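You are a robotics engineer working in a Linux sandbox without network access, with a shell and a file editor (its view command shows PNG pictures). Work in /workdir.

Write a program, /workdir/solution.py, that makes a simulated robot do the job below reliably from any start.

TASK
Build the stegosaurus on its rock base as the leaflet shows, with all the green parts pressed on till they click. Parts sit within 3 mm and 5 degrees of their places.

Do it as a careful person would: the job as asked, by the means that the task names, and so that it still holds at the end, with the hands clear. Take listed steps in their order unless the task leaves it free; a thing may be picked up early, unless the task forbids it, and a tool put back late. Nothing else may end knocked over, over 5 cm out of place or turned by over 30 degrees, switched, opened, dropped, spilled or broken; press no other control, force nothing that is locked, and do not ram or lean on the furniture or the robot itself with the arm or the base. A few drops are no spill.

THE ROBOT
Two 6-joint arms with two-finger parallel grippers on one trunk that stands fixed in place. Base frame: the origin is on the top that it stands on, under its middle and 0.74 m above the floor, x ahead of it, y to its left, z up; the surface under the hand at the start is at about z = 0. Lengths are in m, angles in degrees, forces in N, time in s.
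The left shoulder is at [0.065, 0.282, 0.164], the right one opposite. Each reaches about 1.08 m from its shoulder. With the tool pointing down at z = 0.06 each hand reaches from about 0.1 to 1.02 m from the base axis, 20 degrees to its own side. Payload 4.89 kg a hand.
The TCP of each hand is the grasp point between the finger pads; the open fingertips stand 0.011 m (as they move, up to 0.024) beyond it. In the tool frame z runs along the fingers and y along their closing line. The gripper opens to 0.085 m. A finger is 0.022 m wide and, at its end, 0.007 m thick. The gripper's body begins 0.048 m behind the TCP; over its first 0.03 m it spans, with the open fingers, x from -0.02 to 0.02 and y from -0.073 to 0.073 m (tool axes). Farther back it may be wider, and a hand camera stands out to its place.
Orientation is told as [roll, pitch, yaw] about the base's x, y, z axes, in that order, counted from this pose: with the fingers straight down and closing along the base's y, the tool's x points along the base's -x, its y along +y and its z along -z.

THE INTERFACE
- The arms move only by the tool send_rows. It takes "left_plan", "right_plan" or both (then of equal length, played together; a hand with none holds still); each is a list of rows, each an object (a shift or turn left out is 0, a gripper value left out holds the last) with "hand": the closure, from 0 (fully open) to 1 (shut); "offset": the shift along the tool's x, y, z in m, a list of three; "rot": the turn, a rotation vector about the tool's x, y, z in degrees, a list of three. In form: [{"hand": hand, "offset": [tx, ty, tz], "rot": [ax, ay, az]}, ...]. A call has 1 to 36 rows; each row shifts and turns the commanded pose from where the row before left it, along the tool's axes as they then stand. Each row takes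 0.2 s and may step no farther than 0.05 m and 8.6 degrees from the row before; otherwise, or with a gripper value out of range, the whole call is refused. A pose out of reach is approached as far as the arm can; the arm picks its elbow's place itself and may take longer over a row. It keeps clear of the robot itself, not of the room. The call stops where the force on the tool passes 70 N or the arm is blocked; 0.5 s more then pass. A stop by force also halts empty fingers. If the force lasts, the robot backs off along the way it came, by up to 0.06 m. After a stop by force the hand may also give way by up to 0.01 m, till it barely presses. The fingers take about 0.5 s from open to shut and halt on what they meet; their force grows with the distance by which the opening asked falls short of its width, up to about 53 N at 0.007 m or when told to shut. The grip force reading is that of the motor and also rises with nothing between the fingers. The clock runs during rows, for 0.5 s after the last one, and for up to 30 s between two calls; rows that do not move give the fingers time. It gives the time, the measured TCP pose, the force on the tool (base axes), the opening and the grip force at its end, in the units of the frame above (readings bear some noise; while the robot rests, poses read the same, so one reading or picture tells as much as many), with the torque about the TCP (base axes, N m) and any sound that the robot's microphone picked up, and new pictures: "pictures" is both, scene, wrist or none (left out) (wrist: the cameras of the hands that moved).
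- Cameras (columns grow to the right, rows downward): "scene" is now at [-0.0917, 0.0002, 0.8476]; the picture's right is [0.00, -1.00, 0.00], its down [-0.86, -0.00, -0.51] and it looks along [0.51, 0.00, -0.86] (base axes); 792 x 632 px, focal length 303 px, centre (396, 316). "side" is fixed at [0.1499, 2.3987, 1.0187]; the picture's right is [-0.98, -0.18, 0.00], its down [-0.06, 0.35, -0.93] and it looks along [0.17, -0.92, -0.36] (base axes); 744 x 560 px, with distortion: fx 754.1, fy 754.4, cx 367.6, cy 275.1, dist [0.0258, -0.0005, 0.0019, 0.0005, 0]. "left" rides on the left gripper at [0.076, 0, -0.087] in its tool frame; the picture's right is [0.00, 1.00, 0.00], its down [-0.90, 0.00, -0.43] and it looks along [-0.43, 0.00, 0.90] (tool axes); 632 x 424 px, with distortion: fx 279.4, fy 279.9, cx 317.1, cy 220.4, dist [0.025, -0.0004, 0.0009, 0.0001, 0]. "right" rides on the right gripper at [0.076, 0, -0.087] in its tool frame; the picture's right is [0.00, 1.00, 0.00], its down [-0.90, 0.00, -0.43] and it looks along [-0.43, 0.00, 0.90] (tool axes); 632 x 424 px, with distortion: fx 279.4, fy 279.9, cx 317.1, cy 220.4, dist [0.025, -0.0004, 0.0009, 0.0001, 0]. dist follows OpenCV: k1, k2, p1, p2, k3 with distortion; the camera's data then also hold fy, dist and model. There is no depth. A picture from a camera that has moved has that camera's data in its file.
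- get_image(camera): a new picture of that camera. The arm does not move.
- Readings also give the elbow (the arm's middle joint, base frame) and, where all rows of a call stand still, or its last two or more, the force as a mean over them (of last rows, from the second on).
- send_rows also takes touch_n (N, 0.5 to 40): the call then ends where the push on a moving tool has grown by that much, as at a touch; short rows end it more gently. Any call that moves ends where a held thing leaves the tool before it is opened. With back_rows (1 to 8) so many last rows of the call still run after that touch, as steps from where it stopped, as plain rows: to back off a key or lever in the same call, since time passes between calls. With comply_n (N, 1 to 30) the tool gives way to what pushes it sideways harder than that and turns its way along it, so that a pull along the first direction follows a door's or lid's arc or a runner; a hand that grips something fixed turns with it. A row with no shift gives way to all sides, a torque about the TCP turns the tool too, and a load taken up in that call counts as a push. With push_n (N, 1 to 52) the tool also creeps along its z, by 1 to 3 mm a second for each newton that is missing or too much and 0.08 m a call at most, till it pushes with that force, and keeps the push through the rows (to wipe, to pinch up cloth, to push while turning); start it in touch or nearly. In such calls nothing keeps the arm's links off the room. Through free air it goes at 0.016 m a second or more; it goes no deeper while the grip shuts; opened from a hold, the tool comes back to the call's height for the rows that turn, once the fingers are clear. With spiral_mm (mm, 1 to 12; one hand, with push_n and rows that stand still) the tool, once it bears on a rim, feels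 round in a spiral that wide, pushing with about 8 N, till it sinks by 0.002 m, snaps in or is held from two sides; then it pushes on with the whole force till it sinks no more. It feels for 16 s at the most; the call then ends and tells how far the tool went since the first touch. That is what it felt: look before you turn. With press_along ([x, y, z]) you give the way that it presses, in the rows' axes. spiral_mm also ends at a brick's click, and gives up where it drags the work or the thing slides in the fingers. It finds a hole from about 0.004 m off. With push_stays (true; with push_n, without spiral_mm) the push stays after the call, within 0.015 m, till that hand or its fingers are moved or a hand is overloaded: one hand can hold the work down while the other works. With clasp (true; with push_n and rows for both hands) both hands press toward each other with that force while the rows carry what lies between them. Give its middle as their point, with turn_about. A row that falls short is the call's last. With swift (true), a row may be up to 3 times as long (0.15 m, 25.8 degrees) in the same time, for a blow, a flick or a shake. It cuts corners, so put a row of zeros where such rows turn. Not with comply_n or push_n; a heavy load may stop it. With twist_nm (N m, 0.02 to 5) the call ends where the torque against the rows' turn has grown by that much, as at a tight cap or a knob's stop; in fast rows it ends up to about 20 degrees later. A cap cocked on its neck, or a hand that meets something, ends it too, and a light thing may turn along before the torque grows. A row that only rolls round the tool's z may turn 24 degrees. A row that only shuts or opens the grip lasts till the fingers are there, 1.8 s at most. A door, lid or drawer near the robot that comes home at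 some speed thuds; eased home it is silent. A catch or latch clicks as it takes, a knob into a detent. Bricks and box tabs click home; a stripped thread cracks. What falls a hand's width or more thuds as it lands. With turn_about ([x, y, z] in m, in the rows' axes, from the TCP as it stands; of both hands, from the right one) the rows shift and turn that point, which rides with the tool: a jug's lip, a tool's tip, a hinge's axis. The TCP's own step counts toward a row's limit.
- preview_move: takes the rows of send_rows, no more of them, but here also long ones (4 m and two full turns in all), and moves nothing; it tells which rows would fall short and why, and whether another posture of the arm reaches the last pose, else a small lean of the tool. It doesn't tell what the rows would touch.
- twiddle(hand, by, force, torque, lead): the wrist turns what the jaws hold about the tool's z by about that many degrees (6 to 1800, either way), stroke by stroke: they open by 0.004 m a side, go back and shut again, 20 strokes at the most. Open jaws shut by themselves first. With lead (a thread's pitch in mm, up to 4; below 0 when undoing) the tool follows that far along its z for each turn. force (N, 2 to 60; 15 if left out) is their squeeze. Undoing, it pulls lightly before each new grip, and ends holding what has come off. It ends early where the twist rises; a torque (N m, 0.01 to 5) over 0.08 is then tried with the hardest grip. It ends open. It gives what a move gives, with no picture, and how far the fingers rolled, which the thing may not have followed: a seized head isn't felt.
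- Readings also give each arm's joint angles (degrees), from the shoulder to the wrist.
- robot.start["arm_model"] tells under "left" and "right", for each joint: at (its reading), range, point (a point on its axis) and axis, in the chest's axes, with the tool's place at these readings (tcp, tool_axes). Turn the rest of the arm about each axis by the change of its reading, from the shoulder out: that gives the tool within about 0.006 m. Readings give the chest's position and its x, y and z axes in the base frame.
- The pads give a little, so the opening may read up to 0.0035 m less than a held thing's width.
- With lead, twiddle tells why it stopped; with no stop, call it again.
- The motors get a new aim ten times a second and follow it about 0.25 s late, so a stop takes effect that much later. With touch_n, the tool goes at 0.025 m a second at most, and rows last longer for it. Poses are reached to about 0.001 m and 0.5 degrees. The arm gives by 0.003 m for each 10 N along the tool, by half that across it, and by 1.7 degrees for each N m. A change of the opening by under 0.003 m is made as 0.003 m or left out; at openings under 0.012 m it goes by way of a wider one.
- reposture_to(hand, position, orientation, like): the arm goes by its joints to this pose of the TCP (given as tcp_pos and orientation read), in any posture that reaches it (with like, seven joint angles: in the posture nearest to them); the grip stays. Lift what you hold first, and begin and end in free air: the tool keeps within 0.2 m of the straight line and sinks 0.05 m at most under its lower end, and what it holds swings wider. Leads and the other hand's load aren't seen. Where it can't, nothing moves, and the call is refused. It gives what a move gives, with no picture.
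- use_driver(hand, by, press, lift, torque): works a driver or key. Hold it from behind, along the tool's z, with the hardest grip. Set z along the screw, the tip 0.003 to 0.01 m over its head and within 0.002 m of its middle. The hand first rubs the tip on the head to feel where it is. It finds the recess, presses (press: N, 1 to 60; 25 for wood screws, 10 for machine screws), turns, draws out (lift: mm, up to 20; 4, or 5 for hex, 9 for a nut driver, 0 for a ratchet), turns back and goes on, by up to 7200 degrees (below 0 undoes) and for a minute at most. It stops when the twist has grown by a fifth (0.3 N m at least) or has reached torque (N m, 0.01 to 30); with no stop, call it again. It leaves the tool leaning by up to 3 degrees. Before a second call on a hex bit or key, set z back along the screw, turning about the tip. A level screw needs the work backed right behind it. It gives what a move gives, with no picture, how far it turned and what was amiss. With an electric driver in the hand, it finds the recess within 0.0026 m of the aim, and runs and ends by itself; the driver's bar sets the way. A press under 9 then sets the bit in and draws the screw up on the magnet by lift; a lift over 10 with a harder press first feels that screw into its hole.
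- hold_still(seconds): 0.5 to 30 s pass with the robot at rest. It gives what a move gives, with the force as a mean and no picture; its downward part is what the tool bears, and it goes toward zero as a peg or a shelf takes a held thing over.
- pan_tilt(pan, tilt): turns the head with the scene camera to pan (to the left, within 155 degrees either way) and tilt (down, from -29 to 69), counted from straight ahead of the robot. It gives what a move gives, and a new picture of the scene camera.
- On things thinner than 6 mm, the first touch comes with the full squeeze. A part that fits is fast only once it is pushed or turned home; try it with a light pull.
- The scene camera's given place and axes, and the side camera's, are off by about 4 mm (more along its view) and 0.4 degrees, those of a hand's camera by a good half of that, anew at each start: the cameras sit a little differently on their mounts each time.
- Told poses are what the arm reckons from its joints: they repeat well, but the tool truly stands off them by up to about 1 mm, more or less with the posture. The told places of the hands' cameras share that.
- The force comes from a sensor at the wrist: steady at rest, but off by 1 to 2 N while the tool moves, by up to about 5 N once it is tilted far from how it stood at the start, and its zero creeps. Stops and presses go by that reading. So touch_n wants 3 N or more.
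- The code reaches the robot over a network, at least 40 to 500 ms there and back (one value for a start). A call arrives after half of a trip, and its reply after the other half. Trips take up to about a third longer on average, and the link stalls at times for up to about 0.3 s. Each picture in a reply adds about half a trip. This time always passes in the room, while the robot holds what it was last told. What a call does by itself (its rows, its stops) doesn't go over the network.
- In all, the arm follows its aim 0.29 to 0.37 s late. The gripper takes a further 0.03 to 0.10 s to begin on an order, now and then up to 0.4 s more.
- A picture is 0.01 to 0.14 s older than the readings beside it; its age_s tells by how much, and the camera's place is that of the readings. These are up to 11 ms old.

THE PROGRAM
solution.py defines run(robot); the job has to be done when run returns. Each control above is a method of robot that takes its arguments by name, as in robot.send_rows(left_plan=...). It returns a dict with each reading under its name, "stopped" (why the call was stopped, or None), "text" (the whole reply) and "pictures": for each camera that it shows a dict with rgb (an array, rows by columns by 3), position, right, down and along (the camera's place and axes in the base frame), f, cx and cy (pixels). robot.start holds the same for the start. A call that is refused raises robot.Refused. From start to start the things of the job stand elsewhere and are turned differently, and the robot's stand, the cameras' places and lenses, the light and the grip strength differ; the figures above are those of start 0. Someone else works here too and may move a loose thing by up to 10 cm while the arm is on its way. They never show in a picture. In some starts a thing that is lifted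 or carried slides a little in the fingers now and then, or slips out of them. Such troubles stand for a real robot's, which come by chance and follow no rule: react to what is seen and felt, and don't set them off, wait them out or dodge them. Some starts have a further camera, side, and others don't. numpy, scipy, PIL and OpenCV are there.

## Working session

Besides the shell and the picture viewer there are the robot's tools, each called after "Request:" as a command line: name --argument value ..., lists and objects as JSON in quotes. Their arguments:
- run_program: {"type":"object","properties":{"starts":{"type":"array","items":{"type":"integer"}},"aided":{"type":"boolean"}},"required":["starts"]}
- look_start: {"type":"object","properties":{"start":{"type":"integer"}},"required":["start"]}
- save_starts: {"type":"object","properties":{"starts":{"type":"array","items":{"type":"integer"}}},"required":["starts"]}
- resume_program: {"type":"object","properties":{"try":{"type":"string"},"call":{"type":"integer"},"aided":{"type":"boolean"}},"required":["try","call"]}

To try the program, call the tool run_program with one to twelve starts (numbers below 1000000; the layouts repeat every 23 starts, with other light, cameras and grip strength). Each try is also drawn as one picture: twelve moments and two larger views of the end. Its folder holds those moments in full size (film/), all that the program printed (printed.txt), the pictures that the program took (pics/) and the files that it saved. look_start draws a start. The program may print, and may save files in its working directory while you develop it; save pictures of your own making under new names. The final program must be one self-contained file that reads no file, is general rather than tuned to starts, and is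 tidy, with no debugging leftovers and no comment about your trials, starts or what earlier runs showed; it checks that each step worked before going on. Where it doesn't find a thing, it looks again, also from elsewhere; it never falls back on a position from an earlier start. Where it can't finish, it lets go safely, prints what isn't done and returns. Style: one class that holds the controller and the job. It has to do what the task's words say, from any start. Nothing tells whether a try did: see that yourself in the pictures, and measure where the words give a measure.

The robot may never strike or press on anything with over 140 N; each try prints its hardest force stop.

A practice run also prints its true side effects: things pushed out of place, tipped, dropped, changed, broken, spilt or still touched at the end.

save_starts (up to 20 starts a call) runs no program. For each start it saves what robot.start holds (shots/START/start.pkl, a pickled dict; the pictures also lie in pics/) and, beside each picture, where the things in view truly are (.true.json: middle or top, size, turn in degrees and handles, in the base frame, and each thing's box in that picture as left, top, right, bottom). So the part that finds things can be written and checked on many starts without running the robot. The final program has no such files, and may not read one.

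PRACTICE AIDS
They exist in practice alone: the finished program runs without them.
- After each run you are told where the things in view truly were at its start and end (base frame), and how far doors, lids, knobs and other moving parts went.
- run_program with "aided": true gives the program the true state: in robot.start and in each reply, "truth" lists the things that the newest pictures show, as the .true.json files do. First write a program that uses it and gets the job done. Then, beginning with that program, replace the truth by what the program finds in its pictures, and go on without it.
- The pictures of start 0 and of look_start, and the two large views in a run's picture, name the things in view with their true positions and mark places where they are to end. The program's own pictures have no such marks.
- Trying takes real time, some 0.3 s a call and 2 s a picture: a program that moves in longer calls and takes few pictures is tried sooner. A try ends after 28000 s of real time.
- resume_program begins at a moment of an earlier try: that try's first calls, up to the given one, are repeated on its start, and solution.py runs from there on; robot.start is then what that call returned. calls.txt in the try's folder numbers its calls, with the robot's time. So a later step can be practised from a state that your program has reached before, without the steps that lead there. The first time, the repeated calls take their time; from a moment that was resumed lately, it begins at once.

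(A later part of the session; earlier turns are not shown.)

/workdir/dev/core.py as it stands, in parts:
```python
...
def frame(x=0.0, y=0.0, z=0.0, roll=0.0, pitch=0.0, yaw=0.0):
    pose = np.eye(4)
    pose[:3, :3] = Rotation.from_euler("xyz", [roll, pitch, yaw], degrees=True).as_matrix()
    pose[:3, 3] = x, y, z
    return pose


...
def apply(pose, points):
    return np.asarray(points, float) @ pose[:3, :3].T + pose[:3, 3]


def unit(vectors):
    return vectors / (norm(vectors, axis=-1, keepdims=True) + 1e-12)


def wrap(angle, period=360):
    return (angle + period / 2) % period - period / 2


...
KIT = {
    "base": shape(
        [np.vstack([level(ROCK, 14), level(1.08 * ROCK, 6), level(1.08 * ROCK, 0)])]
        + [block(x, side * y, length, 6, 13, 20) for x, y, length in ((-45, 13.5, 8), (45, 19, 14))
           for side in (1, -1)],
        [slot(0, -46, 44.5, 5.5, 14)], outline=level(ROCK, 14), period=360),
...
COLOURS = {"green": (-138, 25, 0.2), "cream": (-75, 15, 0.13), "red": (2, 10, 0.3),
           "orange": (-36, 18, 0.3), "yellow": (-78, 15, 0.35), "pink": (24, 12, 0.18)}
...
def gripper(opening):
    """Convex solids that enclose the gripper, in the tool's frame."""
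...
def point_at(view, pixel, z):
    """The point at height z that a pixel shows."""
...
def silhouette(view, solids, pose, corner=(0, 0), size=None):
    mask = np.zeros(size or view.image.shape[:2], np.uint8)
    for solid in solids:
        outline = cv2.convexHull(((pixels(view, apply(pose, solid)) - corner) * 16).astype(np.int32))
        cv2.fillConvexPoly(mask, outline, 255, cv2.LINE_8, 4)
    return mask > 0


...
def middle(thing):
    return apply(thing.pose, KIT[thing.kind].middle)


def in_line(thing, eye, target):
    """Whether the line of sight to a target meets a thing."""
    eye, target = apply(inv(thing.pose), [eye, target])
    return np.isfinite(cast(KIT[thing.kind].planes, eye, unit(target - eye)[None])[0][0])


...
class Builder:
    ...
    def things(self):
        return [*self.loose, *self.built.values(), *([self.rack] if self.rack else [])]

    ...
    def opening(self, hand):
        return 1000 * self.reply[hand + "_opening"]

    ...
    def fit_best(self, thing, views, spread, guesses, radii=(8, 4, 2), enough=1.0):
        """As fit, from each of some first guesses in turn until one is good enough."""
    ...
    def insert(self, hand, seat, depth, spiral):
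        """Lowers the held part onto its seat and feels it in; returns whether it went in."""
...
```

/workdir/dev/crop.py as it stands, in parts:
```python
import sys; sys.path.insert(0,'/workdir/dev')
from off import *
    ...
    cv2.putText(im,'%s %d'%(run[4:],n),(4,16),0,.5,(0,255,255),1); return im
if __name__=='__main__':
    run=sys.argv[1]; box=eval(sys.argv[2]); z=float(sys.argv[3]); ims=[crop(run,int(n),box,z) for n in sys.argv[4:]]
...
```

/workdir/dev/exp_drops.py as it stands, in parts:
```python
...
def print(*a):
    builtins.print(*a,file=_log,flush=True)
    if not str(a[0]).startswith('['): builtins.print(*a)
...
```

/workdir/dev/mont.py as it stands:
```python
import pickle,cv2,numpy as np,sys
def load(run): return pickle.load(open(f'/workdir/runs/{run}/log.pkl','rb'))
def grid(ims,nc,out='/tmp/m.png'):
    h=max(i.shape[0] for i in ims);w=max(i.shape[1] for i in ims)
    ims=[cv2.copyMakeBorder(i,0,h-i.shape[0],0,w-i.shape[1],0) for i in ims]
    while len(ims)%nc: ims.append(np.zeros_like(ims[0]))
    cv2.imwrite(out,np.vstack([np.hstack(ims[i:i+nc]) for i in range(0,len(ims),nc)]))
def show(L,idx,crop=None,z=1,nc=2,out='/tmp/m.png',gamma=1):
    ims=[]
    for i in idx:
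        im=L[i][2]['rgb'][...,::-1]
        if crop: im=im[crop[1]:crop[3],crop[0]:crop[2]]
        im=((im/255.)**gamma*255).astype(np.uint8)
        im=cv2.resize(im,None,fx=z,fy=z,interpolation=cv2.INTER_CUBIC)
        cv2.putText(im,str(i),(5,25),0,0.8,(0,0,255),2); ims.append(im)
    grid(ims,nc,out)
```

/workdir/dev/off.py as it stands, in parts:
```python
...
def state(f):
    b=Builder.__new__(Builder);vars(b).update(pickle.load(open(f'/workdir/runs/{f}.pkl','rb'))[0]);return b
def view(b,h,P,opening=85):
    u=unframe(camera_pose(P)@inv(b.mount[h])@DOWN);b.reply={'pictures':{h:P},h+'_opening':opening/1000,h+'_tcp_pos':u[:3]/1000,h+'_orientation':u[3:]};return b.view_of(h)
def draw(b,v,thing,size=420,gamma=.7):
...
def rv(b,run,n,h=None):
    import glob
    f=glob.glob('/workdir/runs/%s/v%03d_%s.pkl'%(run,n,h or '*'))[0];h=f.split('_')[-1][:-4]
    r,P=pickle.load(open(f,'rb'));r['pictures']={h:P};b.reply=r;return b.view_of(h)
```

View /tmp/m.png

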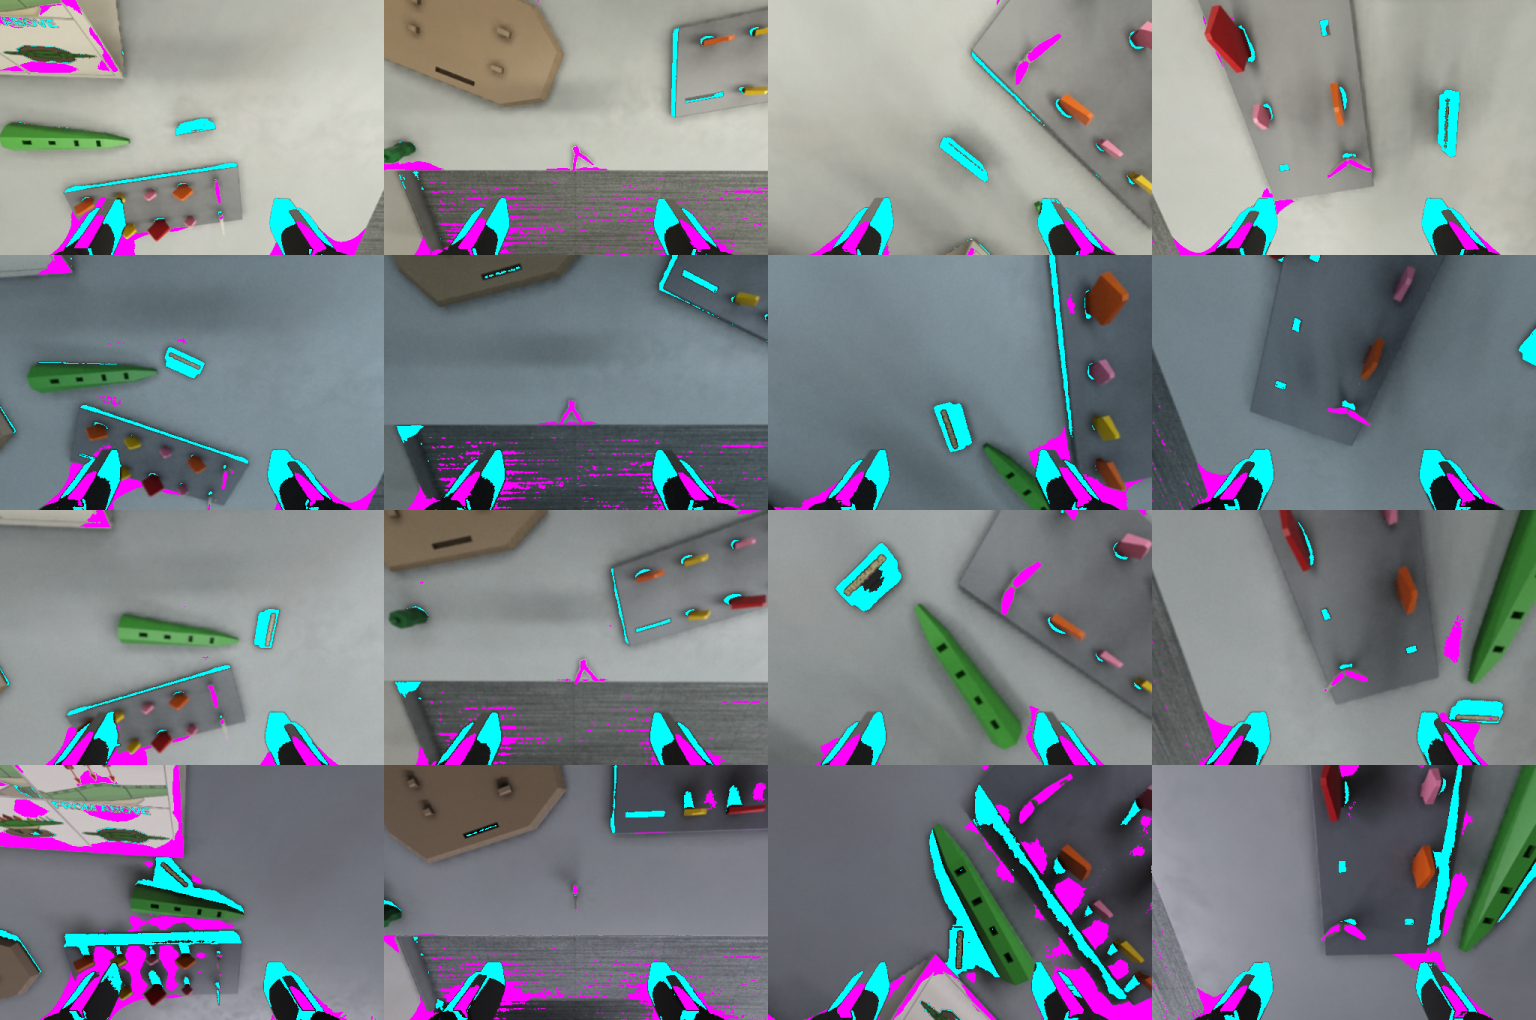

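```bash
cd /workdir && cat > dev/stray.py <<'E'
from off import *
import core
from scipy.spatial.transform import Rotation
KIT['spike'].colour='ivory'; KIT['plaque'].colour='black'
def colour_mask(view, colour):
    red, green, blue = np.moveaxis(np.log(view.image / view.grey + 0.1), 2, 0)
    strength = np.hypot(red - green, blue - green)
    if colour == "ivory":
        around = cv2.morphologyEx(green, cv2.MORPH_OPEN, np.ones((19, 19), np.uint8))
        mask = (strength < 0.16) & (green > around + 0.1) & (green > 0.05)
    elif colour == "black":
        mask = (strength < 0.16) & (green < -0.55)
    else:
        hue, tolerance, least = COLOURS[colour]
        mask = (abs(wrap(np.degrees(np.arctan2(blue - green, red - green)) - hue)) < tolerance) & (strength > least)
    return mask.astype(np.uint8)

def unknown_blobs(self, view, kind):
    model = KIT[kind]
    known = silhouette(view, gripper(self.opening(view.hand))[:6], view.tool)
    for thing in self.things():
        depth = apply(inv(view.camera) @ thing.pose, KIT[thing.kind].corners)[:, 2].min()
        if depth > 20 and getattr(KIT[thing.kind], "colour", None) == model.colour:
            known |= silhouette(view, KIT[thing.kind].solids, thing.pose)
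    mask = colour_mask(view, model.colour) & (1 - cv2.dilate(known.astype(np.uint8), np.ones((7, 7), np.uint8)))
    mask = cv2.morphologyEx(cv2.morphologyEx(mask, cv2.MORPH_OPEN, np.ones((2, 2), np.uint8)), cv2.MORPH_CLOSE, np.ones((9, 9), np.uint8))
    blobs = []
    for contour in cv2.findContours(mask, cv2.RETR_EXTERNAL, cv2.CHAIN_APPROX_SIMPLE)[0]:
        centre, radius = cv2.minEnclosingCircle(contour)
        spot = point_at(view, np.array(centre), 12)
        scale = apply(inv(view.camera), spot)[2] / view.focal[0]
        if 0.25 < radius * scale / model.radius < 2 and cv2.contourArea(contour) * scale ** 2 > 25 and not in_line(self.leaflet, view.camera[:3, 3], spot):
            blobs.append((spot, contour[:, 0].astype(float)))
    return blobs

def tangent_planes(view, contour):
    rays = unit(np.array([point_at(view, p, 0) for p in contour]) - view.camera[:3, 3])
    axis = unit(rays.mean(0)); u = unit(np.cross(axis, [0, 1, 0.1])); v = np.cross(axis, u)
    ways = np.array([np.cos(a) * u + np.sin(a) * v for a in np.radians(np.arange(0, 360, 20))])
    normals = unit(ways - ((rays / (rays @ axis)[:, None]) @ ways.T).max(0)[:, None] * axis)
    return np.c_[normals, normals @ view.camera[:3, 3]]

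def poses_between(kind, planes, count=14):
    corners = KIT[kind].corners; corners = corners[ConvexHull(corners).vertices]
    def rank(turns):
        room = planes[:, 3] - (planes[:, :3] @ turns.as_matrix() @ corners.T).max(2)
        shifts = room @ np.linalg.pinv(planes[:, :3]).T
        return abs(room - shifts @ planes[:, :3].T).mean(1), shifts
    turns = Rotation.random(6000, random_state=0)
    miss, _ = rank(turns); order = np.argsort(miss)[:600]; turns = turns[order]
    jitter = Rotation.from_rotvec(np.random.default_rng(0).normal(0, 0.08, (300, 3)))
    poses = []
    while len(poses) < count and len(turns):
        near = jitter * turns[0]; miss, shifts = rank(near); k = miss.argmin()
        pose = frame(*shifts[k]); pose[:3, :3] = near[k].as_matrix(); poses.append(pose)
        apart = (turns * turns[0].inv()).magnitude()
        if KIT[kind].period == 180:
            apart = np.minimum(apart, (turns * Rotation.from_euler("z", np.pi) * turns[0].inv()).magnitude())
        if not (apart > 0.45).any(): break
        turns = turns[apart > 0.45]
    return poses
ANYHOW=(4,4,4,12,12,12)
def examine(b, kind, spot, views):
    planes=[]
    for v in views:
        blobs=unknown_blobs(b,v,kind)
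        if blobs:
            s,c=min(blobs,key=lambda bl:norm(bl[0]-spot))
            if norm(s-spot)<45: planes.append(tangent_planes(v,c))
    if len(planes)<2: return None,0,len(planes)
    part=Record(kind=kind,pose=None)
    share=b.fit_best(part,views,ANYHOW,poses_between(kind,np.vstack(planes)),(6,4,2),enough=0.85)
    return part,share,len(planes)
if __name__=='__main__':
  for run in sys.argv[1:]:
    D=pickle.load(open(f'/workdir/runs/{run}/drops.pkl','rb')); ims=[]; prev=[]
    for name,kind,H,tcp,ns in D:
        b=state(run+'/drop_'+name.replace(' ','_')); t=time.time(); b.loose+=prev
        over=rv(b,run,ns[0]); blobs=unknown_blobs(b,over,kind); blobs.sort(key=lambda bl:norm((bl[0]-tcp)[:2]))
        views=[rv(b,run,n) for n in ns[1:]]; res='none'
        for k,(spot,_) in enumerate(blobs[:3]):
            part,share,n=examine(b,kind,spot,views)
            if part is not None:
                res='blob %d/%d views %d share %.2f mid %s tilt %.0f low %.1f'%(k,len(blobs),n,share,middle(part),np.degrees(np.arccos(part.pose[2,2])),apply(part.pose,KIT[kind].corners)[:,2].min())
                if share>.5: break
        else:
            if res=='none': part=None
        print(run,name,res,'%.1fs'%(time.time()-t),flush=True)
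        if part is not None:
            ims+= [draw(b,v,part,150) for v in views]
            if share>.5: prev.append(part)
            pickle.dump(part,open(f'/workdir/runs/{run}/stray_{name.replace(" ","_")}.pkl','wb'))
        else: ims+=[np.zeros((150,150,3),np.uint8)]*3
    grid(ims,9,f'/tmp/s_{run}.png')
E
nproc; cd dev; for r in 0 8 12 17; do python3 stray.py 026_start$r > /tmp/o$r.txt 2>&1 & done; wait; cat /tmp/o0.txt /tmp/o8.txt /tmp/o12.txt /tmp/o17.txt
```

```text
2
026_start0 plaque blob 0/3 views 3 share 0.83 mid [404.8  371.94  12.57] tilt 0 low 0.4 1.1s
026_start0 inner spike blob 0/6 views 3 share 0.63 mid [667.    60.95   4.74] tilt 84 low -0.6 0.9s
026_start0 pink neck plate blob 0/1 views 3 share 0.90 mid [541.9   -5.19  29.59] tilt 0 low 14.9 0.2s
026_start0 red plate blob 0/2 views 3 share 0.94 mid [563.88 315.13  30.12] tilt 1 low 5.8 0.3s
026_start0 outer spike blob 0/2 views 3 share 0.47 mid [487.18 404.68  31.05] tilt 2 low 12.7 0.9s
026_start0 yellow neck plate blob 0/2 views 3 share 0.70 mid [472.22 245.34   3.17] tilt 90 low 0.5 0.5s
026_start0 front orange plate blob 0/2 views 3 share 0.92 mid [520.83 206.15  26.49] tilt 0 low 5.8 0.3s
026_start0 tail blob 0/1 views 3 share 0.88 mid [422.7  203.45  13.48] tilt 0 low -0.1 0.9s
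026_start0 first front leg none 0.1s
026_start0 first hind leg blob 0/1 views 3 share 0.82 mid [ 528.79 -111.52   27.1 ] tilt 88 low 14.1 2.2s
026_start0 second front leg blob 0/1 views 3 share 0.75 mid [ 588.75 -276.88   21.59] tilt 0 low 0.0 1.1s
026_start0 head blob 0/1 views 3 share 0.83 mid [ 276.11 -431.83   11.8 ] tilt 90 low -0.5 1.1s
026_start0 neck blob 0/1 views 3 share 0.84 mid [ 291.08 -257.04    9.41] tilt 126 low 0.0 1.3s
026_start0 back blob 0/1 views 3 share 0.80 mid [ 460.03 -285.55   18.36] tilt 0 low -0.3 2.0s
026_start0 belly blob 0/1 views 3 share 0.76 mid [ 538.23 -336.39   15.43] tilt 0 low 0.2 4.0s
026_start8 plaque blob 0/4 views 3 share 0.87 mid [365.65 337.99   3.73] tilt 91 low 0.7 0.4s
026_start8 inner spike blob 0/2 views 3 share 0.54 mid [669.73  51.9    6.07] tilt 83 low 0.4 0.9s
026_start8 pink neck plate blob 0/2 views 3 share 0.81 mid [440.36  33.82  30.99] tilt 1 low 16.3 0.7s
026_start8 red plate blob 0/2 views 3 share 0.84 mid [568.94 277.12  13.79] tilt 118 low 1.0 1.0s
026_start8 outer spike blob 0/1 views 3 share 0.27 mid [531.14 397.1   28.32] tilt 10 low 9.6 1.0s
026_start8 yellow neck plate blob 0/2 views 3 share 0.88 mid [633.46 304.67   4.08] tilt 89 low 1.1 0.5s
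026_start8 front orange plate blob 0/2 views 3 share 0.87 mid [519.43 367.46  25.16] tilt 63 low 9.6 0.4s
026_start8 tail blob 0/1 views 3 share 0.77 mid [380.31 228.82  14.86] tilt 0 low 1.2 1.4s
026_start8 first front leg blob 0/2 views 3 share 0.72 mid [ 599.72 -261.79   20.56] tilt 0 low -1.0 1.2s
026_start8 first hind leg blob 0/1 views 3 share 0.80 mid [448.61 -63.22  24.95] tilt 89 low 13.4 2.0s
026_start8 second front leg blob 0/1 views 3 share 0.83 mid [ 604.34 -357.8    10.31] tilt 90 low -0.8 1.8s
026_start8 head blob 0/2 views 3 share 0.74 mid [ 543.81 -492.73    9.29] tilt 0 low -0.8 1.0s
026_start8 neck blob 0/1 views 3 share 0.81 mid [ 374.52 -295.83   13.19] tilt 0 low -0.5 1.7s
026_start8 back blob 0/1 views 3 share 0.78 mid [ 438.24 -318.79   17.71] tilt 0 low -0.9 1.9s
026_start8 belly blob 0/1 views 3 share 0.70 mid [ 518.47 -319.39   14.89] tilt 0 low -0.5 2.3s
026_start12 plaque blob 0/4 views 3 share 0.51 mid [403.13 404.81  -2.02] tilt 114 low -10.6 0.6s
026_start12 inner spike blob 0/1 views 3 share 0.64 mid [671.43  72.93   3.51] tilt 91 low 0.8 0.8s
026_start12 pink neck plate blob 0/2 views 3 share 0.84 mid [455.68 -16.15  29.49] tilt 1 low 14.8 0.8s
026_start12 red plate blob 0/2 views 3 share 0.85 mid [572.18 255.08  29.79] tilt 1 low 5.5 0.5s
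026_start12 outer spike blob 0/1 views 2 share 0.49 mid [539.68 350.17  27.13] tilt 3 low 8.8 0.8s
026_start12 yellow neck plate blob 0/2 views 3 share 0.74 mid [495.78 169.69   3.7 ] tilt 93 low -2.1 0.8s
026_start12 front orange plate blob 0/2 views 3 share 0.84 mid [541.98 153.26  23.03] tilt 57 low 6.3 0.8s
026_start12 tail blob 0/1 views 3 share 0.83 mid [408.96 291.66  13.29] tilt 0 low -0.4 1.3s
026_start12 first front leg blob 0/1 views 3 share 0.86 mid [ 614.27 -140.2    10.21] tilt 90 low -0.2 0.6s
026_start12 first hind leg blob 0/1 views 3 share 0.83 mid [ 466.79 -152.29   24.08] tilt 90 low 14.0 2.1s
026_start12 second front leg blob 0/1 views 3 share 0.80 mid [ 594.59 -309.31   21.4 ] tilt 0 low -0.2 1.8s
026_start12 neck blob 0/1 views 3 share 0.84 mid [ 280.46 -292.2    13.64] tilt 0 low 0.0 1.4s
026_start12 back blob 0/1 views 3 share 0.83 mid [ 447.86 -275.56   17.44] tilt 131 low 0.1 0.9s
026_start12 belly blob 0/1 views 3 share 0.78 mid [ 540.12 -323.5    15.26] tilt 0 low 0.1 3.4s
026_start17 plaque blob 2/4 views 3 share 0.27 mid [513.84 187.33  12.21] tilt 69 low -8.4 2.5s
026_start17 inner spike none 0.1s
026_start17 pink neck plate blob 0/2 views 3 share 0.84 mid [480.1    1.5   30.08] tilt 1 low 15.4 0.8s
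026_start17 red plate blob 0/3 views 3 share 0.91 mid [528.66 239.52  30.16] tilt 10 low 5.9 0.2s
026_start17 outer spike none 0.2s
026_start17 yellow neck plate blob 0/2 views 3 share 0.77 mid [568.84 291.06   4.17] tilt 86 low -0.4 0.8s
026_start17 front orange plate blob 0/2 views 3 share 0.87 mid [463.54 288.05  26.96] tilt 1 low 6.2 0.3s
026_start17 tail blob 0/1 views 3 share 0.86 mid [389.6  296.88  14.  ] tilt 0 low 0.5 0.5s
026_start17 first front leg blob 0/2 views 3 share 0.72 mid [ 589.54 -201.79   21.24] tilt 0 low -0.3 1.5s
026_start17 first hind leg blob 0/1 views 3 share 0.80 mid [ 513.25 -109.76   42.56] tilt 0 low 21.0 2.4s
026_start17 second front leg none 0.1s
026_start17 head blob 0/2 views 3 share 0.74 mid [ 429.21 -483.28   10.07] tilt 0 low 0.0 1.1s
026_start17 neck blob 0/1 views 3 share 0.81 mid [ 353.56 -338.87   13.87] tilt 0 low 0.4 1.5s
026_start17 back blob 0/1 views 3 share 0.18 mid [ 375.92 -306.58   33.76] tilt 151 low 9.1 2.1s
026_start17 belly blob 0/2 views 3 share 0.73 mid [ 533.06 -364.82   15.42] tilt 1 low -0.0 3.0s
```

```bash
cd /workdir/dev && cat > /tmp/t.py <<'E'
import sys; sys.path.insert(0,'/workdir/dev')
from stray import *
ims=[]
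for run,name in (('026_start0','inner spike'),('026_start8','inner spike'),('026_start12','inner spike'),('026_start12','plaque')):
    D={d[0]:d for d in pickle.load(open(f'/workdir/runs/{run}/drops.pkl','rb'))}; b=state(run+'/drop_'+name.replace(' ','_'))
    part=pickle.load(open(f'/workdir/runs/{run}/stray_{name.replace(" ","_")}.pkl','rb'))
    ims+=[draw(b,rv(b,run,n),part,330,1) for n in D[name][4][1:]]
grid(ims,3)
E
python3 /tmp/t.py
```

```text
(no output)
```

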